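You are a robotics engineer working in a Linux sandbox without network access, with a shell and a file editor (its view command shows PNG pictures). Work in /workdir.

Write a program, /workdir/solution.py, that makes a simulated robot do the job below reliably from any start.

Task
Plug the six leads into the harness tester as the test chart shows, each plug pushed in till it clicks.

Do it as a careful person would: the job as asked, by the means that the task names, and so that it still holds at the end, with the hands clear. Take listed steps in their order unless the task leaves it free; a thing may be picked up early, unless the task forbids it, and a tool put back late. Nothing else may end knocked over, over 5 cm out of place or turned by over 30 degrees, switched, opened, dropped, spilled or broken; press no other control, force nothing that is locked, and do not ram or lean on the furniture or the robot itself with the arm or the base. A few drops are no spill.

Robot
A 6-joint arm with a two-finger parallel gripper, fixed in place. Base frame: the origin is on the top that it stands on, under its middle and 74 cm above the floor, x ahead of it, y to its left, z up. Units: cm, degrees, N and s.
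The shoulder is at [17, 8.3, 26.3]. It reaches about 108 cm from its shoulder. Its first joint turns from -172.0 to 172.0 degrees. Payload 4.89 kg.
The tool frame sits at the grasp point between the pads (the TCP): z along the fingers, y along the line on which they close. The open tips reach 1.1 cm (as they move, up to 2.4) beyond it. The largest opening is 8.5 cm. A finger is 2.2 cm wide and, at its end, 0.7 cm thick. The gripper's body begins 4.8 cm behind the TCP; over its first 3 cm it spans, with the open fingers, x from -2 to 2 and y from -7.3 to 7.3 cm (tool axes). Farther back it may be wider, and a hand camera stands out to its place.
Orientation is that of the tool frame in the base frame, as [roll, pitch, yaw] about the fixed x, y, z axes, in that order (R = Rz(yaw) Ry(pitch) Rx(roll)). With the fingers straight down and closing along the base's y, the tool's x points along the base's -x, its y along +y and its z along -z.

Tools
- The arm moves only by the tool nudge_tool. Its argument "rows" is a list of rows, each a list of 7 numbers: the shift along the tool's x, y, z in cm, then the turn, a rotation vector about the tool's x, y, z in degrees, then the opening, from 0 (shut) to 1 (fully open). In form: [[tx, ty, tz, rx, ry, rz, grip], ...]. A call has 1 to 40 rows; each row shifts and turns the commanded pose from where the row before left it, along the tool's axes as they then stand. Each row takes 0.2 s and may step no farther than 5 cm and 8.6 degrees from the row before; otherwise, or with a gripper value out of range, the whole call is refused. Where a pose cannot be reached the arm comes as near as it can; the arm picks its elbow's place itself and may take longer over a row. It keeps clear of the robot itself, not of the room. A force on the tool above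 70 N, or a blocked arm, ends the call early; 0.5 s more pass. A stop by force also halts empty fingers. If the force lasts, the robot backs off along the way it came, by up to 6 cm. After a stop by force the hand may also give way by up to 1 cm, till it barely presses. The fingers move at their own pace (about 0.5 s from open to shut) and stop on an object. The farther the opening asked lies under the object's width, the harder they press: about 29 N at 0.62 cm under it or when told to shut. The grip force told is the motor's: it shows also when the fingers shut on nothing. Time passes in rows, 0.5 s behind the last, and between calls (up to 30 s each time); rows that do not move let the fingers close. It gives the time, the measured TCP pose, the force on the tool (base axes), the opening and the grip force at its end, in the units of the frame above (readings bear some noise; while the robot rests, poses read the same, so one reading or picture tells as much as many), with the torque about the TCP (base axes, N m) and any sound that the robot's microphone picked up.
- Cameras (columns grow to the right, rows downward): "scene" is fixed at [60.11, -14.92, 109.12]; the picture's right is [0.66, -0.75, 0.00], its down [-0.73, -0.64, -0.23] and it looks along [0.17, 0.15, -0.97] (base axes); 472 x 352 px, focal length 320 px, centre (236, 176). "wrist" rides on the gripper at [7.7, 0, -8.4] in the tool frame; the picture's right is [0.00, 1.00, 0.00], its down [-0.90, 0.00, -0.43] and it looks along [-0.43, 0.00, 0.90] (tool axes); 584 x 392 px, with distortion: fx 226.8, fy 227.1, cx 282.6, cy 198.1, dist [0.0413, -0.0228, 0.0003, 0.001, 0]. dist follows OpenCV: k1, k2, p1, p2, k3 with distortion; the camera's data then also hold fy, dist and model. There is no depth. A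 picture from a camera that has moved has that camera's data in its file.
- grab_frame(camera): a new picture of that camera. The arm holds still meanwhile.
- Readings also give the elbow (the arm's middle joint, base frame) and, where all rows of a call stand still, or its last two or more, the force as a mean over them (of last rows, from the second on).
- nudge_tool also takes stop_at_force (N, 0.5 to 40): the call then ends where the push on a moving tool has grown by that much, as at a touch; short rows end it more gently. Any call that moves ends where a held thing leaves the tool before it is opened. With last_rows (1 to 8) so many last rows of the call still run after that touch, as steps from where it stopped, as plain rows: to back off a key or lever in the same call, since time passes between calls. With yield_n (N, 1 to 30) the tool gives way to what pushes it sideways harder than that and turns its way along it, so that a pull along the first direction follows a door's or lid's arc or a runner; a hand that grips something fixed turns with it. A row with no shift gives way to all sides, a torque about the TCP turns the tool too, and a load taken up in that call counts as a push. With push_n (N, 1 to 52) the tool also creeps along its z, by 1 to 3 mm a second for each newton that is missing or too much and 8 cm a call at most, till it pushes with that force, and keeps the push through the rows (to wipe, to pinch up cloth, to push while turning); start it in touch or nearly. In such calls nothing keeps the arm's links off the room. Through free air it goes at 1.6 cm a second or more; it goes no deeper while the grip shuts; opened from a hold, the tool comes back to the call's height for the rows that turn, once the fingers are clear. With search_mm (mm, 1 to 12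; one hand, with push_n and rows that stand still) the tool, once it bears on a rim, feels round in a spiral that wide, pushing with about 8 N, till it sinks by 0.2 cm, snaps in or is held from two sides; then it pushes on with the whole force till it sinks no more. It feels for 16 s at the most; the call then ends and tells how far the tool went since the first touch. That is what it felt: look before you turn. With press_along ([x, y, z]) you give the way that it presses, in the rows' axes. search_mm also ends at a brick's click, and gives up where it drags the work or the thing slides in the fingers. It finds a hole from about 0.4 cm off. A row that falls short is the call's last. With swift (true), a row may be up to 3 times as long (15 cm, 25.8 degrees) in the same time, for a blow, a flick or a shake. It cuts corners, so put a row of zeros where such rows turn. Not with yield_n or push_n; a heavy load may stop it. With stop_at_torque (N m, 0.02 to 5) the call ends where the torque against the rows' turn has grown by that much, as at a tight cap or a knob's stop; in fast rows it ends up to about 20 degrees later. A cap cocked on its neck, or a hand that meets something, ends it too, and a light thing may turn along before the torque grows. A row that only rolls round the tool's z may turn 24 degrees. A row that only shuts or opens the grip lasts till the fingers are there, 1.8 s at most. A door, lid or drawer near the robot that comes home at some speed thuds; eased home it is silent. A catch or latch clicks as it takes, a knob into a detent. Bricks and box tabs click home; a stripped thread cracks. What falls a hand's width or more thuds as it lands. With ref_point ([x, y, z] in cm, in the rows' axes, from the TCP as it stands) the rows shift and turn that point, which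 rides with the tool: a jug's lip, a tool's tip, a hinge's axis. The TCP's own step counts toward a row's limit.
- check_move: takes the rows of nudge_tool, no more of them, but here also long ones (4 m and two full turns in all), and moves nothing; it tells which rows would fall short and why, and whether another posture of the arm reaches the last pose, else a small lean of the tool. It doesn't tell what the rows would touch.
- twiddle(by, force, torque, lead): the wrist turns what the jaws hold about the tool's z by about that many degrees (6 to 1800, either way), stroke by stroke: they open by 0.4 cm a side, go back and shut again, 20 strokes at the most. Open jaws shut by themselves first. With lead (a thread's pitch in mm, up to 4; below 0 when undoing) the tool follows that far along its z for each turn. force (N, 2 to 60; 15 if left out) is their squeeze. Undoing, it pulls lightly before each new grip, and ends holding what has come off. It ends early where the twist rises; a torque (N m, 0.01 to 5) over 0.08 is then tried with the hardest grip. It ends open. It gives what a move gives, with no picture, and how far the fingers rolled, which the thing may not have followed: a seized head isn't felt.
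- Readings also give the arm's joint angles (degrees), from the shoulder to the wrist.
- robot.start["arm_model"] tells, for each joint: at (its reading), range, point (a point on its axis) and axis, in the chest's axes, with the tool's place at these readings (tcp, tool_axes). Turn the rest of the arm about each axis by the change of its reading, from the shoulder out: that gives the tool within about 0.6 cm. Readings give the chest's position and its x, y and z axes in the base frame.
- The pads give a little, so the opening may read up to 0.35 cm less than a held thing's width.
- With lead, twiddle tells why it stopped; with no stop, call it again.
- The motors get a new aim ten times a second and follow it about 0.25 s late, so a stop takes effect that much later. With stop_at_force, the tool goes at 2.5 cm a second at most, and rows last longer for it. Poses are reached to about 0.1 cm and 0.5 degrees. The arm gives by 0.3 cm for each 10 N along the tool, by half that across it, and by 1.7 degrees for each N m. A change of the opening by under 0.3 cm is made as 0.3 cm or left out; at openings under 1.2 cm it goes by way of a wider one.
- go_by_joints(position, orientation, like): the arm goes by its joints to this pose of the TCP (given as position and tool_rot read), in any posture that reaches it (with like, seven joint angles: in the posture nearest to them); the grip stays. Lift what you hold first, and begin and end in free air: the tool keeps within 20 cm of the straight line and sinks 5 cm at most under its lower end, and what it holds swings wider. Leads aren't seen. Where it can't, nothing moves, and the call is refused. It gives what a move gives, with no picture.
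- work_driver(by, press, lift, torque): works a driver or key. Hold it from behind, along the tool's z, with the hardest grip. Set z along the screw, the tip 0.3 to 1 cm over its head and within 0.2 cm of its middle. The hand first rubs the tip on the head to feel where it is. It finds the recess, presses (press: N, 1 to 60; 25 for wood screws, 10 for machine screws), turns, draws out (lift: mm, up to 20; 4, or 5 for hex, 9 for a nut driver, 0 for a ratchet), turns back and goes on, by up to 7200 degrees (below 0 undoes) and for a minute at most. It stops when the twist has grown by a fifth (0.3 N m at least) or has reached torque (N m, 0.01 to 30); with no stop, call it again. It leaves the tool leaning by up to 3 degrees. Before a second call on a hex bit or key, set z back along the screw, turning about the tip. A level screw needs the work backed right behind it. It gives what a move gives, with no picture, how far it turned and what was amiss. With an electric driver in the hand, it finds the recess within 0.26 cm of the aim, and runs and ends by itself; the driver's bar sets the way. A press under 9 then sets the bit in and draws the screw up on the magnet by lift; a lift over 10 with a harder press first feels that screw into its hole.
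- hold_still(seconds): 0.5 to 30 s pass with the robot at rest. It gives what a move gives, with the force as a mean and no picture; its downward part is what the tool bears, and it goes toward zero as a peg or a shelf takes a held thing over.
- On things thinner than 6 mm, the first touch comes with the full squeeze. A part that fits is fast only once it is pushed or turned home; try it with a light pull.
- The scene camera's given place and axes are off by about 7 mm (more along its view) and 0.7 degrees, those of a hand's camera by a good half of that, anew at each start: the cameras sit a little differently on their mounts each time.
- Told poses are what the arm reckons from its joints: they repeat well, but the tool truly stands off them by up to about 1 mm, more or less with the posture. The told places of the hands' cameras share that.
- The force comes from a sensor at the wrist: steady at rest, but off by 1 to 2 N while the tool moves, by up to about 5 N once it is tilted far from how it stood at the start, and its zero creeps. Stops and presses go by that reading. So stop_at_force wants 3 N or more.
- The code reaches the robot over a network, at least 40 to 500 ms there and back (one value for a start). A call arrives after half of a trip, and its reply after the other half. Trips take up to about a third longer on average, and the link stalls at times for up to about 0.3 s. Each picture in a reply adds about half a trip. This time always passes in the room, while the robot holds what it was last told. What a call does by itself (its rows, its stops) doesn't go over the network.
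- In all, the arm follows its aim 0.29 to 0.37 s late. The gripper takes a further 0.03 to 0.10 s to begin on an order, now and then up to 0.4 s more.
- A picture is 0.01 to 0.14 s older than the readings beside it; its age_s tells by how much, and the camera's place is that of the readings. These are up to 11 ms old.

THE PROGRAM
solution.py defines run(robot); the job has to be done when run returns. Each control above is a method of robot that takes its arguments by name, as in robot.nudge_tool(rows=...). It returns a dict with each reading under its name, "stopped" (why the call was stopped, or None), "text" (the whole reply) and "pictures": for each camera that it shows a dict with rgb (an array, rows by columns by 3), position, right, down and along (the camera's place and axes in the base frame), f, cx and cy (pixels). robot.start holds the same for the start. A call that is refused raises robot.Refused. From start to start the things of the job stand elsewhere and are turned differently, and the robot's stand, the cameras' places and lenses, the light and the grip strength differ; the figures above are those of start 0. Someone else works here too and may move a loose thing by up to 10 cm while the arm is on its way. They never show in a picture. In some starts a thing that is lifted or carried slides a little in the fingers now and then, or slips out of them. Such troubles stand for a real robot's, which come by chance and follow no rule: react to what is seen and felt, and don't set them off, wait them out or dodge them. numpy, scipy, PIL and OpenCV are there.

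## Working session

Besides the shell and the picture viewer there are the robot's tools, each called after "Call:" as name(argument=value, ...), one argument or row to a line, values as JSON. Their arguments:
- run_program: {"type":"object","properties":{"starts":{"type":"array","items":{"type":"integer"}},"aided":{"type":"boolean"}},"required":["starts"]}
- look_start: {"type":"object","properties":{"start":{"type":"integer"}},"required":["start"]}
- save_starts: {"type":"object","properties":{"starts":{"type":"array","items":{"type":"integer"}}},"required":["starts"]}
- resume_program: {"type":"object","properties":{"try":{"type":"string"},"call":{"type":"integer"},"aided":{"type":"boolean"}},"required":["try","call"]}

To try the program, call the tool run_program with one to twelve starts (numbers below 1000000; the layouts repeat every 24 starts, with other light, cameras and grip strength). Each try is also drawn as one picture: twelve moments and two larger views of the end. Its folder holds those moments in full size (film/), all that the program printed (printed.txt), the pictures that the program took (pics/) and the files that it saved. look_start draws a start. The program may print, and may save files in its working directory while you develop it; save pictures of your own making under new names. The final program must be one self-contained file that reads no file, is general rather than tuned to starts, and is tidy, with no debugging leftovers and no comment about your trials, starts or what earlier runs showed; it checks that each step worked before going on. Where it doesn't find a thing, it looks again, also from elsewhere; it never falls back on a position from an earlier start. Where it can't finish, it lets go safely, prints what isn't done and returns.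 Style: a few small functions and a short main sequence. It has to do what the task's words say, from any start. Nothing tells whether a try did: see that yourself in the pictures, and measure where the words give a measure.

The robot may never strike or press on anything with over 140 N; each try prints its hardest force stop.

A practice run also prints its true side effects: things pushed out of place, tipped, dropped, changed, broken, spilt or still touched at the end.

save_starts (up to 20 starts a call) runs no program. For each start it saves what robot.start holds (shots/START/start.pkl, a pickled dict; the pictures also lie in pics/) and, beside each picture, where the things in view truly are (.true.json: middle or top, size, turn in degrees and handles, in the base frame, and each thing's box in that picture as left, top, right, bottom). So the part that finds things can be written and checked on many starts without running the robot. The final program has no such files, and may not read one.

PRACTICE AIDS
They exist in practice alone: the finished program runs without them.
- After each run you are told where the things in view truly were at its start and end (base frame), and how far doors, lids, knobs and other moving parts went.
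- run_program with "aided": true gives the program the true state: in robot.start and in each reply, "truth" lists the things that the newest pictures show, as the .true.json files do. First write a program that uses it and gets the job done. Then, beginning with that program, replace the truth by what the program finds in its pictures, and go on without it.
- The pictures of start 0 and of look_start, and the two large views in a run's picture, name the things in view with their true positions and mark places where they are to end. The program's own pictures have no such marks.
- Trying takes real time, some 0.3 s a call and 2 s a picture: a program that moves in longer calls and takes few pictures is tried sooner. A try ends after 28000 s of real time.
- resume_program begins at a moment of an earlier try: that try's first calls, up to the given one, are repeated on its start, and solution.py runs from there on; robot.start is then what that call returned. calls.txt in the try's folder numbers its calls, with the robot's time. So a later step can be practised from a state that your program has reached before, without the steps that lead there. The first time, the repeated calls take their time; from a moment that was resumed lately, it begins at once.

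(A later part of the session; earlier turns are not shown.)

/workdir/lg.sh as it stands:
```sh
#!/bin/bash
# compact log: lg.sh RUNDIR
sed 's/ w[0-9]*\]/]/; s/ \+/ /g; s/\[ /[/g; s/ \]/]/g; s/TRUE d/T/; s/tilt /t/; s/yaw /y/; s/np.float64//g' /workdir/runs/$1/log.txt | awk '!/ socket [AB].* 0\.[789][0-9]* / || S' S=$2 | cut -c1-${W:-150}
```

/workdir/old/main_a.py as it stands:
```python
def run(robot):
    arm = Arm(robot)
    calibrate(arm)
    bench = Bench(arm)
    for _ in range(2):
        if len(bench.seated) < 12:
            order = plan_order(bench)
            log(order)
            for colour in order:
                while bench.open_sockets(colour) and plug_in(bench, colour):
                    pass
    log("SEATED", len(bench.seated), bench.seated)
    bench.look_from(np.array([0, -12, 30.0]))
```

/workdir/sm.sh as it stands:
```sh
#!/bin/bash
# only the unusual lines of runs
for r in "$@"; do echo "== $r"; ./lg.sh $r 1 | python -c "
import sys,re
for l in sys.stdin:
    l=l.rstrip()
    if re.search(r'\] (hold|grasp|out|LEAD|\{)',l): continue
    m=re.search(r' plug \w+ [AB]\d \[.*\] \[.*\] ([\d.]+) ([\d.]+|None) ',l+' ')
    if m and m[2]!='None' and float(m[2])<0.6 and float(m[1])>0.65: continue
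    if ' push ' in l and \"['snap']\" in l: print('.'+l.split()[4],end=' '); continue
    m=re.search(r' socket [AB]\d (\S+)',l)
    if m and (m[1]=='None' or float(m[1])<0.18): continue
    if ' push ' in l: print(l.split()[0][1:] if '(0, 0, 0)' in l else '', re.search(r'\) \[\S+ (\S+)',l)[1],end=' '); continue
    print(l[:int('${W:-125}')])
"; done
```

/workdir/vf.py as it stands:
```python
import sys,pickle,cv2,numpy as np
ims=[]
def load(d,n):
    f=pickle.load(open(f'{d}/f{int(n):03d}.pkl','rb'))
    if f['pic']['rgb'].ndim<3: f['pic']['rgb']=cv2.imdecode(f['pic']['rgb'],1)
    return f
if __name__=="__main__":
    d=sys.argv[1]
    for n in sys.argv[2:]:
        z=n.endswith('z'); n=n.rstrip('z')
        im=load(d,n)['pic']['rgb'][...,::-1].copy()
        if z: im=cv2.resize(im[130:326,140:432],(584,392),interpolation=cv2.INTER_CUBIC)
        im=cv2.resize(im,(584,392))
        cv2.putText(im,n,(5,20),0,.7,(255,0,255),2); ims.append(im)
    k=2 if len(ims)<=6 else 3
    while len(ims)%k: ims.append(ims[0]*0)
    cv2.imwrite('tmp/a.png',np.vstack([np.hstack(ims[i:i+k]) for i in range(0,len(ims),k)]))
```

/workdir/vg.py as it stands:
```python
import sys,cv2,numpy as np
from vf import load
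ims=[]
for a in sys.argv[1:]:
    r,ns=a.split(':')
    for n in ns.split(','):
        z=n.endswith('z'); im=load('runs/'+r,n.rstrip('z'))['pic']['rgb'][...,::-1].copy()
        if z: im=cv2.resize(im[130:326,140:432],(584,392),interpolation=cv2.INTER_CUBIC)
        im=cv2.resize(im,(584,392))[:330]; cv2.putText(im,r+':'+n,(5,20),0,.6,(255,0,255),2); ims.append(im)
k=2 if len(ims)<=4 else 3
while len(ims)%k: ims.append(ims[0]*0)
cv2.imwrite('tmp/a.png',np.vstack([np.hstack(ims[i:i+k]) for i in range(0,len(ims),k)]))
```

Call:
run_program(
  starts=[12,13,14,15,16,17,18,19,20,21,22,23],
  aided=true,
)

```text
start 12: the program ran to its end; ended at 951 s after 443 calls; force stops 0; side effects: none; picture: runs/031_start12/film.png
truly, at the start (base frame, cm): red lead middle [80.0, 2.0, 0.8]; red plug middle [79.3, 15.0, 0.8], turned -4.0 degrees; red plug middle [85.6, 12.5, 0.8], turned -12.0 degrees; blue lead middle [42.7, -1.7, 0.3]; blue plug middle [42.1, 10.6, 0.8], turned -10.0 degrees; blue plug middle [47.6, 9.7, 0.8], turned -10.0 degrees; yellow lead middle [101.4, 5.4, 0.3]; yellow plug middle [105.7, 17.1, 0.8], turned -33.0 degrees; yellow plug middle [110.4, 14.0, 0.8], turned -33.0 degrees; white lead middle [58.8, 3.2, 0.3]; white plug middle [57.3, 15.5, 0.8], turned -6.0 degrees; white plug middle [62.9, 14.9, 0.8], turned -6.0 degrees; orange lead middle [75.8, -5.7, 0.3]; orange plug middle [70.9, 5.6, 0.8], turned 11.0 degrees; orange plug middle [76.3, 6.7, 0.8], turned 8.0 degrees; black lead middle [87.4, -6.2, 0.3]
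truly, at the end (base frame, cm): red lead middle [67.8, 10.3, 2.4]; red plug middle [51.5, 18.1, 4.6], turned 0.0 degrees; red plug middle [83.7, 18.0, 4.7], turned 0.0 degrees; blue lead middle [67.7, 7.7, 2.5]; blue plug middle [55.7, 18.1, 4.6], turned 0.0 degrees; blue plug middle [79.5, 18.1, 4.6], turned 0.0 degrees; yellow lead middle [76.0, 9.6, 3.5]; yellow plug middle [59.9, 18.1, 4.6], turned 0.0 degrees; yellow plug middle [92.1, 18.1, 4.6], turned 0.0 degrees; white lead middle [80.2, 9.8, 3.1]; white plug middle [64.1, 18.1, 4.6], turned 0.0 degrees; white plug middle [96.3, 18.1, 4.6], turned 0.0 degrees; orange lead middle [84.1, 10.9, 2.7]; orange plug middle [68.3, 18.0, 4.5], turned 1.0 degrees; orange plug middle [100.5, 18.1, 4.6], turned 0.0 degrees; black lead middle [80.4, 6.8, 2.0]
All twelve plugs have clicked in and sit as the chart shows.

start 13: the program ran to its end; ended at 876 s after 376 calls; force stops 0; side effects: none; picture: runs/031_start13/film.png
truly, at the start (base frame, cm): red lead middle [82.9, -3.8, 0.4]; red plug middle [78.4, 7.8, 0.8], turned 9.0 degrees; red plug middle [84.2, 8.6, 0.8], turned 6.0 degrees; blue lead middle [50.9, -7.7, 0.3]; blue plug middle [45.9, 3.7, 0.8], turned 10.0 degrees; blue plug middle [51.4, 4.7, 0.8], turned 10.0 degrees; yellow lead middle [100.5, -2.5, 0.3]; white lead middle [61.8, 4.8, 0.3]; white plug middle [56.2, 15.9, 0.8], turned 14.0 degrees; white plug middle [61.6, 17.1, 0.8], turned 14.0 degrees; orange lead middle [79.8, 2.5, 0.3]; orange plug middle [72.8, 12.5, 0.8], turned 21.0 degrees; orange plug middle [77.9, 14.8, 0.8], turned 22.0 degrees; black lead middle [85.7, 3.2, 0.5]; black plug middle [84.1, 15.1, 0.8], turned -2.0 degrees; black plug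 middle [89.7, 14.6, 0.8], turned -3.0 degrees
truly, at the end (base frame, cm): red lead middle [68.5, 10.0, 2.7]; red plug middle [51.6, 18.0, 4.6], turned 4.0 degrees; red plug middle [83.7, 18.1, 4.6], turned 0.0 degrees; blue lead middle [67.7, 7.7, 2.5]; blue plug middle [55.7, 18.1, 4.6], turned 0.0 degrees; blue plug middle [79.5, 18.1, 4.6], turned 0.0 degrees; yellow lead middle [75.9, 9.6, 3.5]; yellow plug middle [59.9, 18.1, 4.6], turned 0.0 degrees; yellow plug middle [92.1, 18.1, 4.6], turned 0.0 degrees; white lead middle [80.4, 9.9, 3.0]; white plug middle [64.1, 18.1, 4.6], turned 0.0 degrees; white plug middle [96.3, 18.1, 4.7], turned 0.0 degrees; orange lead middle [84.0, 10.6, 3.0]; orange plug middle [68.3, 18.1, 4.6], turned 0.0 degrees; orange plug middle [100.5, 18.1, 4.6], turned 0.0 degrees; black lead middle [78.6, 7.2, 1.9]
All twelve plugs have clicked in and sit as the chart shows.

start 14: the program ran to its end; ended at 810 s after 314 calls; force stops 0; side effects: none; picture: runs/031_start14/film.png
truly, at the start (base frame, cm): red lead middle [29.4, 55.7, 0.3]; red plug middle [17.6, 51.9, 0.8], turned 94.0 degrees; red plug middle [17.1, 57.5, 0.8], turned 94.0 degrees; blue lead middle [43.1, 19.8, 0.2]; blue plug middle [31.5, 15.3, 0.8], turned 98.0 degrees; blue plug middle [30.7, 20.9, 0.8], turned 98.0 degrees; yellow lead middle [32.0, 77.9, 0.3]; yellow plug middle [19.6, 76.9, 0.8], turned 82.0 degrees; yellow plug middle [20.4, 82.4, 0.8], turned 82.0 degrees; white lead middle [39.1, 32.2, 0.3]; white plug middle [27.6, 27.6, 0.8], turned 99.0 degrees; white plug middle [26.8, 33.1, 0.8], turned 99.0 degrees; orange lead middle [25.1, 37.1, 0.3]; orange plug middle [13.1, 33.6, 0.8], turned 93.0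 degrees; orange plug middle [12.9, 39.2, 0.8], turned 93.0 degrees; black lead middle [25.3, 64.8, 0.3]
truly, at the end (base frame, cm): red lead middle [20.0, 37.7, 2.4]; red plug middle [11.9, 21.5, 4.6], turned 91.0 degrees; red plug middle [11.9, 53.7, 4.6], turned 90.0 degrees; blue lead middle [22.3, 37.7, 2.6]; blue plug middle [11.9, 25.7, 4.6], turned 90.0 degrees; blue plug middle [11.9, 49.5, 4.6], turned 90.0 degrees; yellow lead middle [20.3, 46.0, 3.3]; yellow plug middle [11.9, 29.9, 4.6], turned 90.0 degrees; yellow plug middle [11.9, 62.1, 4.6], turned 90.0 degrees; white lead middle [20.3, 50.2, 3.4]; white plug middle [11.9, 34.1, 4.6], turned 90.0 degrees; white plug middle [11.9, 66.3, 4.6], turned 90.0 degrees; orange lead middle [19.9, 54.1, 2.9]; orange plug middle [11.9, 38.3, 4.6], turned 90.0 degrees; orange plug middle [11.9, 70.5, 4.6], turned 90.0 degrees; black lead middle [23.2, 50.3, 2.0]
Trouble: the arm did not get to a pose.
Trouble: the arm did not get to a pose.
Trouble: the arm did not get to a pose.
All twelve plugs have clicked in and sit as the chart shows.

start 15: the program crashed; ended at 2002 s after 806 calls; force stops 0; side effects: none; picture: runs/031_start15/film.png
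truly, at the start (base frame, cm): red lead middle [85.0, 1.0, 0.3]; red plug middle [80.5, 12.6, 0.8], turned 8.0 degrees; red plug middle [86.0, 13.4, 0.8], turned 8.0 degrees; blue lead middle [36.8, -1.7, 0.3]; blue plug middle [40.1, 10.2, 0.8], turned -29.0 degrees; blue plug middle [45.0, 7.5, 0.8], turned -29.0 degrees; yellow lead middle [105.4, 1.5, 0.4]; yellow plug middle [104.9, 13.9, 0.9], turned -8.0 degrees; yellow plug middle [110.3, 12.9, 0.8], turned -11.0 degrees; white lead middle [52.7, 0.7, 0.3]; white plug middle [52.8, 13.1, 0.8], turned -13.0 degrees; white plug middle [58.2, 11.8, 0.8], turned -13.0 degrees; orange lead middle [67.0, 1.7, 0.3]; orange plug middle [65.5, 14.0, 0.8], turned -6.0 degrees; orange plug middle [71.1, 13.4, 0.8], turned -6.0 degrees; black lead middle [100.9, 3.6, 0.5]
truly, at the end (base frame, cm): red lead middle [68.6, 10.2, 2.7]; red plug middle [51.6, 18.0, 4.6], turned 3.0 degrees; red plug middle [83.6, 18.0, 4.6], turned -3.0 degrees; blue lead middle [66.6, 8.5, 2.5]; blue plug middle [55.7, 18.1, 4.6], turned 0.0 degrees; blue plug middle [79.5, 18.1, 4.6], turned 0.0 degrees; yellow lead middle [76.2, 9.8, 3.2]; yellow plug middle [60.0, 18.0, 4.5], turned 2.0 degrees; yellow plug middle [92.1, 18.1, 4.6], turned 0.0 degrees; white lead middle [79.8, 10.3, 2.8]; white plug middle [61.2, 16.2, 0.8], turned 36.0 degrees; white plug middle [96.3, 18.1, 4.6], turned 0.0 degrees; orange lead middle [70.2, 12.7, 3.6]; orange plug middle [78.9, 12.0, 1.1], turned 167.0 degrees; orange plug middle [74.4, 10.2, 1.2], turned -170.0 degrees; black lead middle [80.0, 8.1, 2.2]
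Traceback (most recent call last):
  File "solution.py", line 1411, in run
    plug_all(bench)
    ~~~~~~~~^^^^^^^
  File "solution.py", line 1388, in plug_all
    if not all(plug_in(bench, colour) for _ in range(2) if bench.open_sockets(colour)):
           ~~~^^^^^^^^^^^^^^^^^^^^^^^^^^^^^^^^^^^^^^^^^^^^^^^^^^^^^^^^^^^^^^^^^^^^^^^^
  File "solution.py", line 1388, in <genexpr>
    if not all(plug_in(bench, colour) for _ in range(2) if bench.open_sockets(colour)):
               ~~~~~~~^^^^^^^^^^^^^^^
  File "solution.py", line 1286, in plug_in
    plugs = bench.find(colour)
  File "solution.py", line 748, in find
    finds += find_plugs(self.look_from(np.array(camera, float)), colour)
                        ~~~~~~~~~~~~~~^^^^^^^^^^^^^^^^^^^^^^^^^
  File "solution.py", line 729, in look_from
    self.travel(pose, FULL_OPEN)
    ~~~~~~~~~~~^^^^^^^^^^^^^^^^^
  File "solution.py", line 711, in travel
    return arm.move(*between, goal)
           ~~~~~~~~^^^^^^^^^^^^^^^^
  File "solution.py", line 197, in move
    self.reply = self.call("nudge_tool", rows=rows[first:first + 40], **limit)
                 ~~~~~~~~~^^^^^^^^^^^^^^^^^^^^^^^^^^^^^^^^^^^^^^^^^^^^^^^^^^^^
  File "solution.py", line 183, in call
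    reply = getattr(self.robot, control)(**arguments)
  File "solution.py", line 1334, in call
    if r.get('clock', 0) > CAP: log('CAPPED', sorted(set(COLOUR_OF) - s.bench.seated)); raise RuntimeError('cap')
                                                                                        ^^^^^^^^^^^^^^^^^^^^^^^^^
RuntimeError: cap

start 16: the program ran to its end; ended at 942 s after 407 calls; force stops 0; side effects: none; picture: runs/031_start16/film.png
truly, at the start (base frame, cm): red lead middle [88.7, 2.4, 0.3]; red plug middle [79.4, 10.7, 0.8], turned 35.0 degrees; red plug middle [84.0, 13.9, 0.8], turned 35.0 degrees; blue lead middle [36.8, -1.6, 0.3]; blue plug middle [41.0, 10.1, 0.8], turned -33.0 degrees; blue plug middle [45.7, 7.1, 0.8], turned -33.0 degrees; yellow lead middle [105.6, -2.9, 0.3]; yellow plug middle [102.8, 9.2, 0.8], turned 0.0 degrees; yellow plug middle [108.4, 9.2, 0.8], turned 0.0 degrees; white lead middle [54.0, 4.5, 0.3]; white plug middle [56.5, 16.6, 0.8], turned -25.0 degrees; white plug middle [61.6, 14.3, 0.8], turned -25.0 degrees; orange lead middle [70.1, -2.1, 0.3]; orange plug middle [66.6, 9.8, 0.8], turned 3.0 degrees; orange plug middle [72.2, 10.1, 0.8], turned 3.0 degrees; black lead middle [99.2, 3.7, 0.3]
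truly, at the end (base frame, cm): red lead middle [67.7, 10.0, 2.4]; red plug middle [51.5, 18.1, 4.6], turned 0.0 degrees; red plug middle [83.7, 18.1, 4.7], turned -1.0 degrees; blue lead middle [67.7, 7.7, 2.4]; blue plug middle [55.7, 18.1, 4.6], turned 0.0 degrees; blue plug middle [79.5, 18.1, 4.5], turned 0.0 degrees; yellow lead middle [75.9, 9.7, 3.3]; yellow plug middle [59.9, 18.1, 4.6], turned 0.0 degrees; yellow plug middle [92.1, 18.1, 4.6], turned 0.0 degrees; white lead middle [80.1, 9.8, 3.0]; white plug middle [64.1, 18.1, 4.6], turned 0.0 degrees; white plug middle [96.3, 18.1, 4.6], turned 0.0 degrees; orange lead middle [84.6, 9.7, 2.8]; orange plug middle [68.4, 18.0, 4.5], turned 2.0 degrees; orange plug middle [100.5, 18.1, 4.6], turned 0.0 degrees; black lead middle [79.3, 7.0, 1.9]
All twelve plugs have clicked in and sit as the chart shows.

start 17: the program ran to its end; ended at 1987 s after 1032 calls; force stops 0; side effects: none; picture: runs/031_start17/film.png
truly, at the start (base frame, cm): red lead middle [86.1, 0.7, 0.3]; blue lead middle [43.4, 2.9, 0.3]; blue plug middle [39.7, 14.7, 0.8], turned 4.0 degrees; blue plug middle [45.3, 15.1, 0.8], turned 4.0 degrees; yellow lead middle [102.2, -14.0, 0.0]; yellow plug middle [101.2, -2.4, 0.9], turned -14.0 degrees; yellow plug middle [106.0, -1.9, 0.8], turned -4.0 degrees; white lead middle [62.1, -4.4, 0.3]; white plug middle [57.4, 7.0, 0.8], turned 9.0 degrees; white plug middle [62.9, 7.9, 0.8], turned 9.0 degrees; orange lead middle [71.0, 3.7, 0.3]; orange plug middle [65.7, 15.0, 0.8], turned 12.0 degrees; orange plug middle [71.2, 16.1, 0.8], turned 12.0 degrees; black lead middle [95.2, -5.1, 0.5]; black plug middle [89.1, 6.0, 0.8], turned 16.0 degrees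; black plug middle [94.5, 7.0, 0.8], turned 15.0 degrees
truly, at the end (base frame, cm): red lead middle [67.7, 10.0, 2.4]; red plug middle [51.5, 18.1, 4.6], turned 0.0 degrees; red plug middle [83.7, 18.1, 4.6], turned 0.0 degrees; blue lead middle [67.6, 7.7, 2.4]; blue plug middle [55.7, 18.1, 4.6], turned 0.0 degrees; blue plug middle [79.5, 18.1, 4.6], turned 0.0 degrees; yellow lead middle [76.3, 9.9, 2.8]; yellow plug middle [59.9, 18.1, 4.6], turned 0.0 degrees; yellow plug middle [92.1, 18.1, 4.6], turned 0.0 degrees; white lead middle [80.2, 9.8, 2.9]; white plug middle [64.1, 18.1, 4.6], turned 0.0 degrees; white plug middle [96.3, 18.1, 4.6], turned 0.0 degrees; orange lead middle [84.1, 10.4, 2.5]; orange plug middle [68.3, 18.1, 4.6], turned 0.0 degrees; orange plug middle [100.5, 18.1, 4.6], turned 0.0 degrees; black lead middle [83.6, 9.2, 0.4]
Not done: black in A6, black in B3.

start 18: the program ran to its end; ended at 986 s after 404 calls; force stops 0; side effects: none; picture: runs/031_start18/film.png
truly, at the start (base frame, cm): red lead middle [86.2, 1.7, 0.6]; red plug middle [79.0, 11.4, 0.8], turned 26.0 degrees; red plug middle [84.1, 13.9, 0.8], turned 26.0 degrees; blue lead middle [32.0, 11.5, 0.3]; blue plug middle [35.8, 23.2, 0.8], turned -31.0 degrees; blue plug middle [40.6, 20.3, 0.8], turned -31.0 degrees; yellow lead middle [101.7, -1.3, 0.3]; yellow plug middle [103.1, 11.0, 0.8], turned -19.0 degrees; yellow plug middle [108.4, 9.2, 0.8], turned -19.0 degrees; white lead middle [46.2, 4.7, 0.3]; white plug middle [50.8, 16.3, 0.8], turned -35.0 degrees; white plug middle [55.4, 13.1, 0.8], turned -35.0 degrees; orange lead middle [72.8, 4.7, 0.3]; orange plug middle [66.6, 15.4, 0.8], turned 17.0 degrees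; orange plug middle [71.9, 17.1, 0.8], turned 17.0 degrees; black lead middle [86.4, -11.7, 0.2]
truly, at the end (base frame, cm): red lead middle [68.2, 10.2, 2.4]; red plug middle [51.5, 18.1, 4.6], turned 0.0 degrees; red plug middle [83.7, 18.1, 4.6], turned 0.0 degrees; blue lead middle [67.6, 7.8, 2.4]; blue plug middle [55.7, 18.1, 4.6], turned 0.0 degrees; blue plug middle [79.5, 18.1, 4.6], turned 0.0 degrees; yellow lead middle [76.0, 9.7, 3.1]; yellow plug middle [59.9, 18.1, 4.6], turned 0.0 degrees; yellow plug middle [92.1, 18.1, 4.6], turned 0.0 degrees; white lead middle [80.3, 9.5, 2.3]; white plug middle [64.3, 17.9, 4.6], turned 7.0 degrees; white plug middle [96.1, 18.0, 4.6], turned -6.0 degrees; orange lead middle [84.4, 11.9, 2.9]; orange plug middle [100.5, 18.1, 4.6], turned 0.0 degrees; orange plug middle [68.3, 18.1, 4.6], turned 0.0 degrees; black lead middle [80.0, 6.6, 2.5]
All twelve plugs have clicked in and sit as the chart shows.

start 19: the program ran to its end; ended at 1019 s after 422 calls; force stops 0; side effects: none; picture: runs/031_start19/film.png
truly, at the start (base frame, cm): red lead middle [30.4, 59.6, 0.3]; red plug middle [18.9, 55.0, 0.8], turned 99.0 degrees; red plug middle [18.0, 60.5, 0.8], turned 99.0 degrees; blue lead middle [41.7, 16.7, 0.4]; blue plug middle [29.4, 17.7, 0.8], turned 72.0 degrees; blue plug middle [31.0, 23.1, 0.9], turned 72.0 degrees; yellow lead middle [34.8, 88.2, 0.3]; yellow plug middle [24.4, 81.4, 0.8], turned 110.0 degrees; yellow plug middle [22.5, 86.7, 0.8], turned 110.0 degrees; white lead middle [29.9, 23.0, 0.3]; white plug middle [17.6, 21.7, 0.8], turned 83.0 degrees; white plug middle [18.3, 27.2, 0.8], turned 83.0 degrees; orange lead middle [40.0, 47.7,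 0.3]; orange plug middle [27.9, 45.1, 0.8], turned 89.0 degrees; orange plug middle [28.0, 50.7, 0.8], turned 89.0 degrees; black lead middle [34.0, 67.7, 0.3]
truly, at the end (base frame, cm): red lead middle [24.4, 42.8, 2.6]; red plug middle [16.9, 26.5, 4.6], turned 90.0 degrees; red plug middle [16.9, 58.7, 4.7], turned 90.0 degrees; blue lead middle [27.2, 42.7, 2.6]; blue plug middle [16.9, 30.7, 4.6], turned 90.0 degrees; blue plug middle [16.9, 54.5, 4.6], turned 90.0 degrees; yellow lead middle [25.3, 51.0, 3.2]; yellow plug middle [16.9, 34.9, 4.6], turned 90.0 degrees; yellow plug middle [16.9, 67.1, 4.6], turned 90.0 degrees; white lead middle [25.2, 55.0, 3.3]; white plug middle [16.9, 39.1, 4.6], turned 90.0 degrees; white plug middle [16.9, 71.3, 4.6], turned 90.0 degrees; orange lead middle [25.1, 58.7, 3.0]; orange plug middle [16.9, 43.3, 4.6], turned 90.0 degrees; orange plug middle [16.9, 75.5, 4.6], turned 90.0 degrees; black lead middle [27.9, 56.6, 2.1]
All twelve plugs have clicked in and sit as the chart shows.

start 20: the program ran to its end; ended at 826 s after 325 calls; force stops 0; side effects: none; picture: runs/031_start20/film.png
truly, at the start (base frame, cm): red lead middle [77.0, -2.2, 0.3]; red plug middle [77.7, 10.2, 0.8], turned -16.0 degrees; red plug middle [83.0, 8.7, 0.8], turned -16.0 degrees; blue lead middle [37.8, 9.3, 0.3]; blue plug middle [37.5, 21.7, 0.8], turned -12.0 degrees; blue plug middle [43.0, 20.6, 0.8], turned -12.0 degrees; yellow lead middle [101.8, -6.4, 0.3]; yellow plug middle [104.3, 5.8, 0.8], turned -25.0 degrees; yellow plug middle [109.4, 3.4, 0.8], turned -25.0 degrees; white lead middle [59.4, -6.9, 0.4]; white plug middle [53.5, 4.9, 0.8], turned 17.0 degrees; white plug middle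 [60.5, 4.8, 0.8], turned 13.0 degrees; orange lead middle [65.3, 4.6, 0.3]; orange plug middle [62.9, 16.4, 0.8], turned -3.0 degrees; orange plug middle [68.6, 16.9, 0.8], turned -3.0 degrees; black lead middle [91.2, -5.7, 0.3]
truly, at the end (base frame, cm): red lead middle [67.7, 10.0, 2.3]; red plug middle [51.5, 18.1, 4.6], turned 0.0 degrees; red plug middle [83.7, 18.1, 4.6], turned 0.0 degrees; blue lead middle [67.7, 7.7, 2.5]; blue plug middle [55.7, 18.1, 4.6], turned 0.0 degrees; blue plug middle [79.5, 18.1, 4.6], turned 0.0 degrees; yellow lead middle [76.0, 9.7, 3.1]; yellow plug middle [59.9, 18.1, 4.6], turned 0.0 degrees; yellow plug middle [92.1, 18.1, 4.6], turned 0.0 degrees; white lead middle [80.2, 9.8, 3.2]; white plug middle [64.1, 18.1, 4.6], turned 0.0 degrees; white plug middle [96.3, 18.1, 4.6], turned 0.0 degrees; orange lead middle [84.2, 10.0, 2.9]; orange plug middle [68.3, 18.1, 4.6], turned 1.0 degrees; orange plug middle [100.5, 18.1, 4.6], turned 0.0 degrees; black lead middle [80.4, 6.8, 1.9]
All twelve plugs have clicked in and sit as the chart shows.

start 21: the program ran to its end; ended at 1063 s after 398 calls; force stops 0; side effects: none; picture: runs/031_start21/film.png
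truly, at the start (base frame, cm): red lead middle [34.8, 58.7, 0.3]; red plug middle [23.0, 55.1, 0.8], turned 94.0 degrees; red plug middle [22.6, 60.7, 0.8], turned 94.0 degrees; blue lead middle [46.5, 20.2, 0.3]; blue plug middle [34.4, 17.9, 0.8], turned 88.0 degrees; blue plug middle [34.6, 23.5, 0.8], turned 88.0 degrees; yellow lead middle [32.1, 84.1, 0.6]; yellow plug middle [19.7, 85.3, 0.8], turned 70.0 degrees; yellow plug middle [21.6, 90.6, 0.8], turned 72.0 degrees; white lead middle [33.8, 27.7, 0.3]; white plug middle [21.2, 26.5, 0.8], turned 78.0 degrees; white plug middle [22.4, 32.0, 0.8], turned 78.0 degrees; orange lead middle [32.5, 45.5, 0.3]; orange plug middle [20.4, 42.6, 0.8], turned 91.0 degrees; orange plug middle [20.4, 48.2, 0.8], turned 91.0 degrees; black lead middle [32.4, 80.0, 0.3]
truly, at the end (base frame, cm): red lead middle [24.4, 43.0, 2.4]; red plug middle [16.9, 26.5, 4.6], turned 90.0 degrees; red plug middle [16.9, 58.7, 4.6], turned 90.0 degrees; blue lead middle [27.2, 42.6, 2.3]; blue plug middle [16.9, 30.7, 4.6], turned 90.0 degrees; blue plug middle [16.9, 54.5, 4.6], turned 90.0 degrees; yellow lead middle [25.3, 51.1, 3.0]; yellow plug middle [16.9, 34.9, 4.6], turned 90.0 degrees; yellow plug middle [16.9, 67.1, 4.6], turned 90.0 degrees; white lead middle [24.9, 55.3, 2.5]; white plug middle [16.9, 39.1, 4.6], turned 90.0 degrees; white plug middle [16.9, 71.3, 4.6], turned 90.0 degrees; orange lead middle [24.9, 59.1, 2.4]; orange plug middle [16.9, 43.3, 4.6], turned 90.0 degrees; orange plug middle [16.9, 75.5, 4.6], turned 89.0 degrees; black lead middle [28.4, 55.1, 2.4]
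All twelve plugs have clicked in and sit as the chart shows.

start 22: the program ran to its end; ended at 871 s after 370 calls; force stops 0; side effects: none; picture: runs/031_start22/film.png
truly, at the start (base frame, cm): red lead middle [52.9, -9.2, 0.3]; red plug middle [43.2, -16.9, 0.8], turned 115.0 degrees; red plug middle [40.8, -11.8, 0.8], turned 115.0 degrees; blue lead middle [85.4, -36.4, 0.3]; blue plug middle [77.9, -46.2, 0.8], turned 129.0 degrees; blue plug middle [74.3, -41.8, 0.8], turned 129.0 degrees; yellow lead middle [48.3, 21.0, 0.0]; yellow plug middle [43.3, 9.8, 0.8], turned 142.0 degrees; yellow plug middle [38.7, 13.2, 0.8], turned 143.0 degrees; white lead middle [74.8, -10.9, 0.3]; white plug middle [71.6, -22.8, 0.8], turned 152.0 degrees; white plug middle [66.7, -20.2, 0.8], turned 152.0 degrees; orange lead middle [64.9, -15.8, 0.3]; orange plug middle [60.0, -27.6, 0.8], turned 137.0 degrees; orange plug middle [55.9, -23.8, 0.8], turned 137.0 degrees; black lead middle [42.6, 9.4, 0.3]
truly, at the end (base frame, cm): red lead middle [57.9, -22.8, 2.3]; red plug middle [63.9, -40.0, 4.6], turned 135.0 degrees; red plug middle [41.2, -17.3, 4.6], turned 135.0 degrees; blue lead middle [59.8, -21.2, 2.7]; blue plug middle [61.0, -37.1, 4.6], turned 135.0 degrees; blue plug middle [44.1, -20.2, 4.6], turned 135.0 degrees; yellow lead middle [52.4, -16.9, 2.8]; yellow plug middle [58.0, -34.1, 4.6], turned 136.0 degrees; yellow plug middle [35.2, -11.3, 4.6], turned 135.0 degrees; white lead middle [49.6, -13.8, 3.5]; white plug middle [55.0, -31.1, 4.6], turned 135.0 degrees; white plug middle [32.3, -8.3, 4.6], turned 135.0 degrees; orange lead middle [46.1, -11.6, 2.4]; orange plug middle [52.0, -28.1, 4.6], turned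 135.0 degrees; orange plug middle [29.3, -5.4, 4.6], turned 135.0 degrees; black lead middle [51.7, -11.6, 2.4]
All twelve plugs have clicked in and sit as the chart shows.

start 23: the program crashed; ended at 2002 s after 799 calls; force stops 1, the hardest at 70 N; side effects: none; picture: runs/031_start23/film.png
truly, at the start (base frame, cm): red lead middle [78.7, 1.8, 0.3]; red plug middle [79.9, 14.1, 0.8], turned -19.0 degrees; red plug middle [85.2, 12.4, 0.8], turned -19.0 degrees; blue lead middle [42.0, -10.7, 0.3]; blue plug middle [45.3, 1.3, 0.8], turned -28.0 degrees; blue plug middle [50.2, -1.4, 0.8], turned -28.0 degrees; yellow lead middle [105.0, 1.1, 0.3]; yellow plug middle [101.9, 13.2, 0.8], turned 1.0 degrees; yellow plug middle [107.5, 13.3, 0.8], turned 1.0 degrees; white lead middle [59.1, -0.7, 0.3]; white plug middle [51.2, 9.1, 0.8], turned 28.0 degrees; white plug middle [56.4, 11.2, 0.8], turned 23.0 degrees; orange lead middle [69.7, -5.7, 0.3]; orange plug middle [69.9, 6.4, 0.8], turned -14.0 degrees; orange plug middle [74.7, 5.8, 0.8], turned -15.0 degrees; black lead middle [95.1, -4.9, 0.3]
truly, at the end (base frame, cm): red lead middle [68.1, 10.6, 2.1]; red plug middle [51.5, 18.1, 4.6], turned 0.0 degrees; blue lead middle [67.3, 7.8, 2.3]; blue plug middle [55.7, 18.1, 4.6], turned 0.0 degrees; yellow lead middle [75.9, 9.7, 3.0]; yellow plug middle [60.0, 18.1, 4.6], turned 2.0 degrees; white lead middle [80.0, 10.7, 2.6]; orange lead middle [79.4, 2.9, 2.5]; orange plug middle [93.8, 3.3, 0.8], turned 168.0 degrees; orange plug middle [68.3, 18.0, 4.5], turned -179.0 degrees; black lead middle [86.1, 5.4, 1.7]; black plug middle [72.7, 18.0, 4.6], turned 7.0 degrees; black plug middle [100.4, 9.2, 0.9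], turned -61.0 degrees
Traceback (most recent call last):
  File "solution.py", line 1411, in run
    plug_all(bench)
    ~~~~~~~~^^^^^^^
  File "solution.py", line 1388, in plug_all
    if not all(plug_in(bench, colour) for _ in range(2) if bench.open_sockets(colour)):
           ~~~^^^^^^^^^^^^^^^^^^^^^^^^^^^^^^^^^^^^^^^^^^^^^^^^^^^^^^^^^^^^^^^^^^^^^^^^
  File "solution.py", line 1388, in <genexpr>
    if not all(plug_in(bench, colour) for _ in range(2) if bench.open_sockets(colour)):
               ~~~~~~~^^^^^^^^^^^^^^^
  File "solution.py", line 1292, in plug_in
    plug, sights = bench.inspect(plug)
                   ~~~~~~~~~~~~~^^^^^^
  File "solution.py", line 765, in inspect
    sights = [self.look_from(above + side * 6.5 * across) for side in (1, -1)]
              ~~~~~~~~~~~~~~^^^^^^^^^^^^^^^^^^^^^^^^^^^^^
  File "solution.py", line 729, in look_from
    self.travel(pose, FULL_OPEN)
    ~~~~~~~~~~~^^^^^^^^^^^^^^^^^
  File "solution.py", line 711, in travel
    return arm.move(*between, goal)
           ~~~~~~~~^^^^^^^^^^^^^^^^
  File "solution.py", line 197, in move
    self.reply = self.call("nudge_tool", rows=rows[first:first + 40], **limit)
                 ~~~~~~~~~^^^^^^^^^^^^^^^^^^^^^^^^^^^^^^^^^^^^^^^^^^^^^^^^^^^^
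  File "solution.py", line 183, in call
    reply = getattr(self.robot, control)(**arguments)
  File "solution.py", line 1334, in call
    if r.get('clock', 0) > CAP: log('CAPPED', sorted(set(COLOUR_OF) - s.bench.seated)); raise RuntimeError('cap')
                                                                                        ^^^^^^^^^^^^^^^^^^^^^^^^^
RuntimeError: cap
```

```bash
cd /workdir && mkdir -p old/v6b && cp p*.py main_a.py old/v6b/; W=118 ./sm.sh 031_start17 | sed 's/ T\[.*//' | head -60; W=118 ./sm.sh 031_start14 | sed 's/ T\[.*//' | head -30
```

```text
== 031_start17
.A1 .B2 .B6 [c99 f28 t239] tamp B6 [] p[24.35 -4.85 6.14] a
.A5 .A3 [c153 f44 t366] plug yellow B4 [15.5 -23.42 0.8] [-101.7 0. 0.] 0.88 0.95
[c157 f46 t373] pull yellow 0.78 0.33 [11.5 -22.6 2.5] [78. 0. 5.] lift 4.0 to [14.1 -18. 0.8] [-82. 0. 0.]
[c162 f46 t394] pinch 0.35
.B4 [c205 f61 t490] plug black A6 [13.32 -11.91 0.8] [-78. 0. 0.] 0.57 0.73
[c211 f62 t507] TROUBLE the black plug is not in its place between the fingers
[c228 f69 t533] plug black A6 [12.45 -12.89 0.8] [-102. 0. 0.] 0.75 None
[c232 f71 t541] pull black 2.48 1.0 [9.5 -14.8 2.5] [72. 0. 5.] lift 4.0 to [11. -7.5 0.8] [-82. 0. 0.]
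[c236 f71 t555] pinch 0.82
[c236 f71 t555] TROUBLE the black cable was not pinched alone
[c271 f87 t612] plug black A6 [12.86 -11.93 0.8] [-100.5 0. 0.] 0.76 None
[c275 f89 t619] pull black 2.46 0.82 [10.3 -14.8 2.5] [59. 0. 5.] lift 4.0 to [16.2 -7.5 0.8] [-81. 0. 0.]
[c279 f89 t634] pinch 0.9
[c279 f89 t634] TROUBLE the black cable was not pinched alone
[c314 f105 t690] plug black A6 [13. -11.71 0.8] [-97.9 0. 0.] 0.78 2.21
[c318 f107 t697] pull black 2.7 0.81 [9.8 -14.7 2.5] [47. 0. 5.] lift 4.0 to [16.2 -7.1 0.8] [-78. 0. 0.]
[c322 f107 t713] pinch 0.66
[c322 f107 t713] TROUBLE the black cable was not pinched alone
[c357 f123 t769] plug black B3 [12.8 -15.77 0.8] [-111. 0. 0.] 0.8 None
[c361 f125 t775] pull black 1.99 0.29 [9.9 -14.6 2.5] [40. 0. 5.] lift 4.0 to [22.5 -11.5 0.8] [-83. 0. 0.]
[c365 f125 t790] pinch 0.27
[c367 f125 t801] pull stopped p[19.32 -11.83 4.01] a[67.9 0.5 5.1] F[0.1 0.1 0.4]
[c377 f128 t819] plug black B3 [20.78 -13.79 1.07] [-120.6 0. 10.6] 0.58 None
[c387 f133 t837] plug black B3 [20.78 -13.8 1.13] [-120.5 0. 11.2] 0.55 None
[c415 f147 t882] plug black B3 [20.78 -13.79 1.05] [-120.3 0. 10.9] 0.57 None
[c431 f155 t910] plug white B5 [-13.11 -11.55 0.8] [9.4 0. 0.] 0.78 0.94
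[c435 f157 t917] pull white 0.4 0.09 [-12.2 -16.8 2.5] [9. 0. 5.] lift 0.7 to [-16.8 -19.8 0.8] [29. 0. 0.]
[c439 f157 t935] pinch 0.35
.B5 .A4 .B1 .A2 [c572 f203 t1216] plug black A6 [17.09 -10.3 0.8] [-109.3 0. 0.] 0.62 None
[c600 f217 t1266] plug black A6 [17.1 -10.27 0.8] [-109.2 0. 0.] 0.63 None
[c628 f231 t1313] plug black A6 [17.12 -10.28 0.8] [-108.9 0. 0.] 0.63 None
[c656 f245 t1363] plug black A6 [17.12 -10.28 0.8] [-108.8 0. 0.] 0.63 None
[c684 f259 t1411] plug black B3 [20.79 -13.76 1.06] [-120.8 0. 9.5] 0.59 None
[c712 f273 t1460] plug black B3 [20.78 -13.74 1.03] [-120.8 0. 10.] 0.59 None
[c740 f287 t1505] plug black B3 [20.77 -13.76 1.04] [-120.9 0. 9.3] 0.58 None
[c768 f301 t1551] plug black B3 [20.77 -13.77 1.11] [-120.9 0. 10.4] 0.57 None
[c816 f325 t1627] plug black A6 [17.12 -10.27 0.8] [-108.7 0. 0.] 0.63 None
[c844 f339 t1673] plug black A6 [17.12 -10.26 0.8] [-108.3 0. 0.] 0.63 None
[c872 f353 t1722] plug black A6 [17.12 -10.27 0.8] [-107.9 0. 0.] 0.63 None
[c900 f367 t1770] plug black A6 [17.12 -10.25 0.8] [-108.2 0. 0.] 0.64 None
[c928 f381 t1816] plug black B3 [20.79 -13.75 1.06] [-120.9 0. 9.9] 0.57 None
[c956 f395 t1863] plug black B3 [20.79 -13.75 1.07] [-120.8 0. 10.] 0.59 None
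[c984 f409 t1911] plug black B3 [20.8 -13.77 1.09] [-120.9 0. 10.3] 0.58 None
[c1012 f423 t1957] plug black B3 [20.8 -13.76 1.07] [-121. 0. 9.7] 0.58 None
[c1032 f432 t1987] SEATED 10 ['black in A6', 'black in B3']
== 031_start14
.A1 .B2 .A6 .B3 .B6 .A5 .A3 .B4 .B5 .A4 .B1 .A2 [c300 f85 t783] stopped: stopped in row 3: the arm was blocked (arm near the robot's body); the commanded pose is now
[c314 f87 t810] SEATED 12 []
```

```bash
cd /workdir && W=200 ./lg.sh 031_start17 1 | grep -n '{\|LEAD' | cut -c1-260; python vg.py 031_start17:60,61,69,127,202,203; tail -5 runs/031_start14/log.txt | cut -c1-300; tail -16 runs/031_start14/calls.txt | cut -c1-200
```

```text
1:[c27 f10 t39] {'red': ([(7, -7, 36), (2, -10, 34)],), 'blue': ([(-31, -4, 5), (-36, -5, 4)],), 'yellow': ([(30, -21, -4), (25, -22, -15)],), 'white': ([(-13, -12, 10), (-19, -12, 9)],), 'orange': ([(-
2:[c27 f10 t39] LEAD red
15:[c72 f23 t150] {'blue': ([(-31, -4, 5), (-36, -5, 4)],), 'yellow': ([(30, -21, -5), (25, -22, -15)],), 'white': ([(-19, -12, 9), (-13, -12, 9)], 'red'), 'orange': ([(-5, -3, 7), (-10, -5, 11)], 'red')
16:[c72 f23 t150] LEAD orange
30:[c127 f36 t297] {'blue': ([(-31, -5, 4), (-36, -5, 4)],), 'yellow': ([(30, -21, -5), (25, -22, -15)],), 'white': ([(-19, -12, 10), (-13, -12, 10)],), 'black': ([(18, -12, 16), (13, -13, 18)], 'yellow'
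31:[c127 f36 t297] LEAD yellow
47:[c191 f54 t464] {'blue': ([(-31, -4, 5), (-36, -5, 5)],), 'white': ([(-19, -12, 9), (-13, -12, 10)],), 'black': ([(13, -12, -78), (14, -14, -96)], 'yellow', 'red')}
48:[c191 f54 t464] LEAD black
80:[c425 f152 t900] {'blue': ([(-31, -4, 5), (-36, -5, 5)],), 'white': ([(-19, -12, 9), (-13, -12, 10)], 'red')}
81:[c425 f152 t900] LEAD white
97:[c488 f170 t1059] {'blue': ([(-36, -5, 4), (-31, -4, 4)],)}
98:[c488 f170 t1059] LEAD blue
123:[c548 f191 t1178] {'black': ([(17, -10, -107), (21, -14, -121)], 'red', 'white', 'orange', 'yellow', 'blue')}
124:[c548 f191 t1178] LEAD black
145:[c792 f313 t1588] {'black': ([(17, -10, -108), (21, -14, -121)], 'red', 'white', 'orange', 'yellow', 'blue')}
146:[c792 f313 t1588] LEAD black
[c291 f84 t760 w653] out [(0.01, 0, 0), (0.01, 0, 0)]
[c295 f85 t773 w668] hold 1.91 slid -0.13 turned -0.2 0.79 0 TRUE d[ 0.03 -0.1   0.11] yaw 0 tilt 90 z [5.0, 6.7]
[c297 f85 t780 w673] push A2 (0, 0, 0) [ 0.02  0.81 -0.14] 1.91 ['snap'] True [-0.  0.  0.]
[c300 f85 t783 w674]   stopped: stopped in row 3: the arm was blocked (arm near the robot's body); the commanded pose is now the measured one
[c314 f87 t810 w683] SEATED 12 []
299 783.4 s nudge_tool
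300 784.8 s nudge_tool
301 787.5 s nudge_tool
302 789.0 s nudge_tool
303 791.9 s nudge_tool
304 792.2 s grab_frame
305 793.6 s nudge_tool
306 796.4 s nudge_tool
307 797.9 s nudge_tool
308 801.0 s nudge_tool
309 801.3 s grab_frame
310 802.7 s nudge_tool
311 805.6 s nudge_tool
312 807.1 s nudge_tool
313 808.6 s nudge_tool
314 810.1 s nudge_tool
```

View /workdir/tmp/a.png

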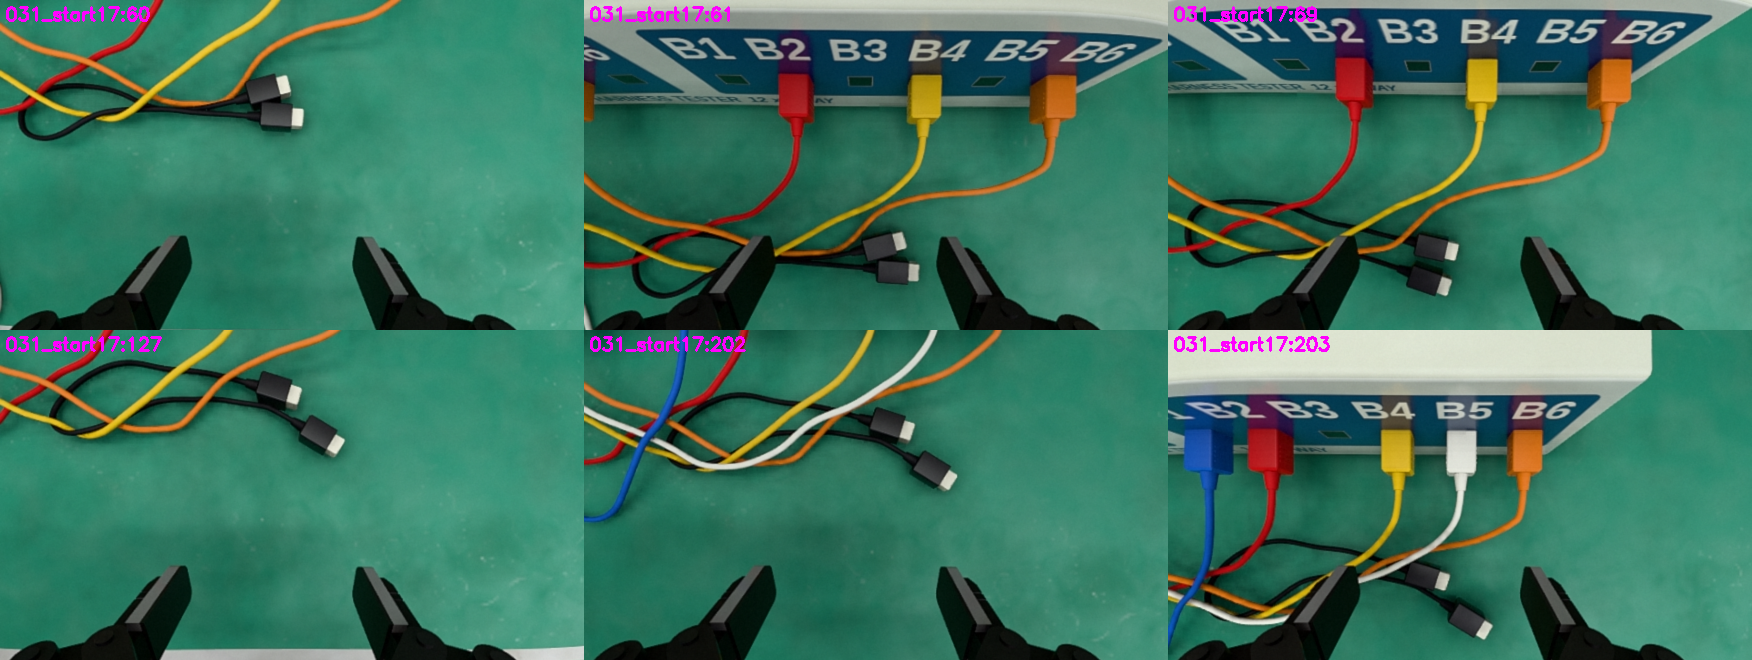

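```bash
cd /workdir && W=118 ./sm.sh 031_start15 | sed 's/ T\[.*//' | head -70;  W=330 ./lg.sh 031_start15 1 | grep  '{\|LEAD' | cut -c1-330 | head -8
```

```text
== 031_start15
.A1 .B2 [c84 f27 t186] failed the orange plug did not get to B6
[c84 f27 t186] lay down [-4.2 -21.6 0.8] [-35. 0. 0.] 0
[c89 f27 t208] TROUBLE the orange plug did not get to B6
[c110 f37 t239] plug orange A5 [6.7 -1.43 0.8] [-65.8 0. 0.] 0.44 None
[c114 f39 t245] pull orange 1.87 0.48 [-0.1 -4.1 2.5] [-49. 0. 45.] lift 0.7 to [-3.7 -8.8 0.8] [-76. 0. 0.]
[c118 f39 t260] pinch 0.3
[c127 f42 t282] plug orange B6 [-0.62 -11.83 1.74] [-40.6 0. -30.6] 0.84 1.01
[c132 f42 t297] TROUBLE the orange plug is not between the fingers
[c175 f59 t388] caught p[4.91 -12.81 10.89] a[-37.2 -0.3 28.] F[-4.5 1.3 -2.6]
[c177 f59 t397] ['heard: pop']
[c178 f59 t412] caught p[11.41 -13.37 10.45] a[-23.1 -0.8 36.2] F[-3.9 1.6 -3.3]
[c182 f59 t446] caught p[14.53 -10.42 10.47] a[-20.2 -0.6 37.3] F[-4.2 0.4 -2.6]
[c182 f59 t446] failed the orange plug did not get to B6
[c182 f59 t446] lay down [-2. -21.9 0.8] [-80. 0. 0.] 0
[c183 f59 t451] lay down [1.2 -25.9 0.8] [-93. 0. 0.] 0
[c184 f59 t451] ['heard: pop']
[c184 f59 t453] lay down [-0.7 -11.4 1.6] [-52. 0. -27.] 0
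[c189 f59 t473] TROUBLE the orange plug did not get to B6
.A5 [c278 f96 t649] TROUBLE the orange plug is not between the fingers
.B6 [c310 f103 t727] tamp B6 [] p[24.32 -4.8 6.2] a
c338 0.04 c340 0.08 c342 0. c344 0.08 c346 0.05 c348 0.09 c350 0.1 c352 0.52  0.52 .B2 .A1 [c405 f131 t951] plug black A6 [15.41 -7.87 0.8] [34.9 0. 0.] 0.67 0.61
.A6 .B3 .B5 [c471 f146 t1176] ['heard: pop']
[c496 f158 t1215] plug white A4 [-6.54 -12.54 0.8] [70.3 0. 0.] 0.68 0.74
[c501 f158 t1230] TROUBLE the white plug is not between the fingers
[c519 f163 t1265] ['heard: thud']
[c519 f163 t1272] TROUBLE the white plug is not between the fingers
[c532 f168 t1293] plug white A4 [-10.6 -10.67 0.8] [71.3 0. 0.] 0.9 0.74
[c536 f170 t1301] pull white 1.84 0.24 [-0. -14.6 2.5] [59. 0. 5.] lift 0.7 to [-7.4 -9.1 0.8] [61. 0. 0.]
[c540 f170 t1317] pinch 0.34
.A4 [c580 f182 t1412] TROUBLE the black plug is not in its place between the fingers
.A6 .B1 .A2 [c671 f212 t1632] plug yellow A3 [23.56 -3.49 1.09] [-61.4 0. -11.8] 0.66 None
[c675 f214 t1640] pull yellow 1.75 0.81 [21.7 -14.9 2.5] [-71. 0. 5.] lift 0.7 to [11.8 -18.5 0.8] [-90. 0. 0.]
[c679 f214 t1657] pinch 0.3
[c707 f226 t1719] plug yellow B4 [23.57 -3.39 1.08] [-65.5 0. -13.3] 0.66 None
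[c711 f228 t1728] pull yellow 2.64 0.92 [10.7 -8.7 2.5] [86. 0. 5.] lift 0.7 to [20.1 -7.7 0.8] [-76. 0. 0.]
[c715 f228 t1744] pinch 0.3
[c719 f228 t1754] ['heard: pop, pop']
[c728 f233 t1771] plug yellow A3 [19.89 -8.98 1.02] [-65.5 -0. -9.1] 0.9 0.97
[c738 f234 t1810] ['heard: pop']
[c738 f234 t1816] caught p[7.07 -9.54 9.93] a[-40.9 -0.2 41.3] F[-2.5 -1. -2.2]
c748 0.02 .A3 [c766 f242 t1909] socket B5 0.38
[c771 f242 t1922] tamp B5 [] p[20.37 -4.82 6.22] a
[c784 f247 t1941] plug yellow B4 [12.49 -30.02 0.8] [-110.6 0. 0.] 0.91 0.7
.B4 [c806 f253 t1999] CAPPED ['A4', 'A5', 'B6']
[c27 f10 t44] {'red': ([(4, -7, 9), (10, -6, 8)],), 'blue': ([(-31, -12, -29), (-36, -9, -28)],), 'yellow': ([(29, -6, -8), (34, -7, -12)],), 'white': ([(-23, -6, -14), (-18, -8, -13)],), 'orange': ([(-5, -6, -5), (-11, -5, -5)],), 'black': ([(15, -8, 35), (20, -4, 34)], 'yellow')}
[c27 f10 t44] LEAD red
[c72 f23 t159] {'blue': ([(-31, -12, -28), (-36, -9, -28)],), 'yellow': ([(29, -6, -7), (34, -7, -13)],), 'white': ([(-18, -8, -13), (-23, -6, -13)], 'red'), 'orange': ([(-10, -4, -33), (-5, -6, -27)], 'red'), 'black': ([(15, -8, 35), (20, -5, 35)], 'yellow')}
[c72 f23 t159] LEAD orange
[c319 f106 t741] {'red': ([(-15, -12, -8), (-1, -11, 8)],), 'blue': ([(-31, -12, -28), (-36, -9, -28)],), 'yellow': ([(29, -6, -7), (34, -7, -12)],), 'white': ([(-23, -6, -13), (-12, -10, -32)], 'red'), 'black': ([(15, -8, 35), (20, -4, 35)], 'orange', 'yellow')}
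[c319 f106 t741] LEAD red
[c381 f119 t907] {'blue': ([(-31, -12, -28), (-36, -9, -28)],), 'yellow': ([(29, -6, -7), (34, -7, -12)],), 'white': ([(-23, -6, -13), (-12, -10, -36)], 'red'), 'black': ([(15, -8, 35), (20, -4, 35)], 'orange', 'yellow')}
[c381 f119 t907] LEAD black
```

```bash
cd /workdir && W=150 ./lg.sh 031_start15 1 | sed -n '/c72 /,/c190/p' | grep -v socket | sed 's/ T\[.*//' | cut -c1-120 | sed -n '3,9p;16,24p'; python vg.py 031_start15:9,26,36,41,57,58
```

```text
[c78 f26 t173] plug orange B6 [-5.02 -6.06 0.8] [-27.2 0. 0.] 0.84 0.38
[c82 f26 t184] grasp [-13.2 0. 47.] 3.31 run-up 0 0.38 1.94
[c83 f27 t184] hold 1.94 slid 0.31 turned -2.5 0.82 -13
[c83 f27 t184] out [(0.05, 0, 0), (0.05, 0, 0)]
[c84 f27 t186] failed the orange plug did not get to B6
[c84 f27 t186] lay down [-4.2 -21.6 0.8] [-35. 0. 0.] 0
[c89 f27 t208] TROUBLE the orange plug did not get to B6
[c167 f58 t359] plug orange B6 [-0.79 -11.45 1.59] [-51.1 -0. -27.3] 0.66 0.39
[c171 f58 t370] grasp [-51.1 0. 19.7] 2.75 run-up 0 0.39 1.86
[c172 f59 t370] hold 1.86 slid 0.08 turned -0.4 0.54 -51
[c172 f59 t370] out [(0.02, 0, 0), (0.02, 0, 0)]
[c175 f59 t388] caught p[4.91 -12.81 10.89] a[-37.2 -0.3 28.] F[-4.5 1.3 -2.6]
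[c177 f59 t397] ['heard: pop']
[c178 f59 t412] caught p[11.41 -13.37 10.45] a[-23.1 -0.8 36.2] F[-3.9 1.6 -3.3]
[c182 f59 t446] caught p[14.53 -10.42 10.47] a[-20.2 -0.6 37.3] F[-4.2 0.4 -2.6]
[c182 f59 t446] failed the orange plug did not get to B6
```

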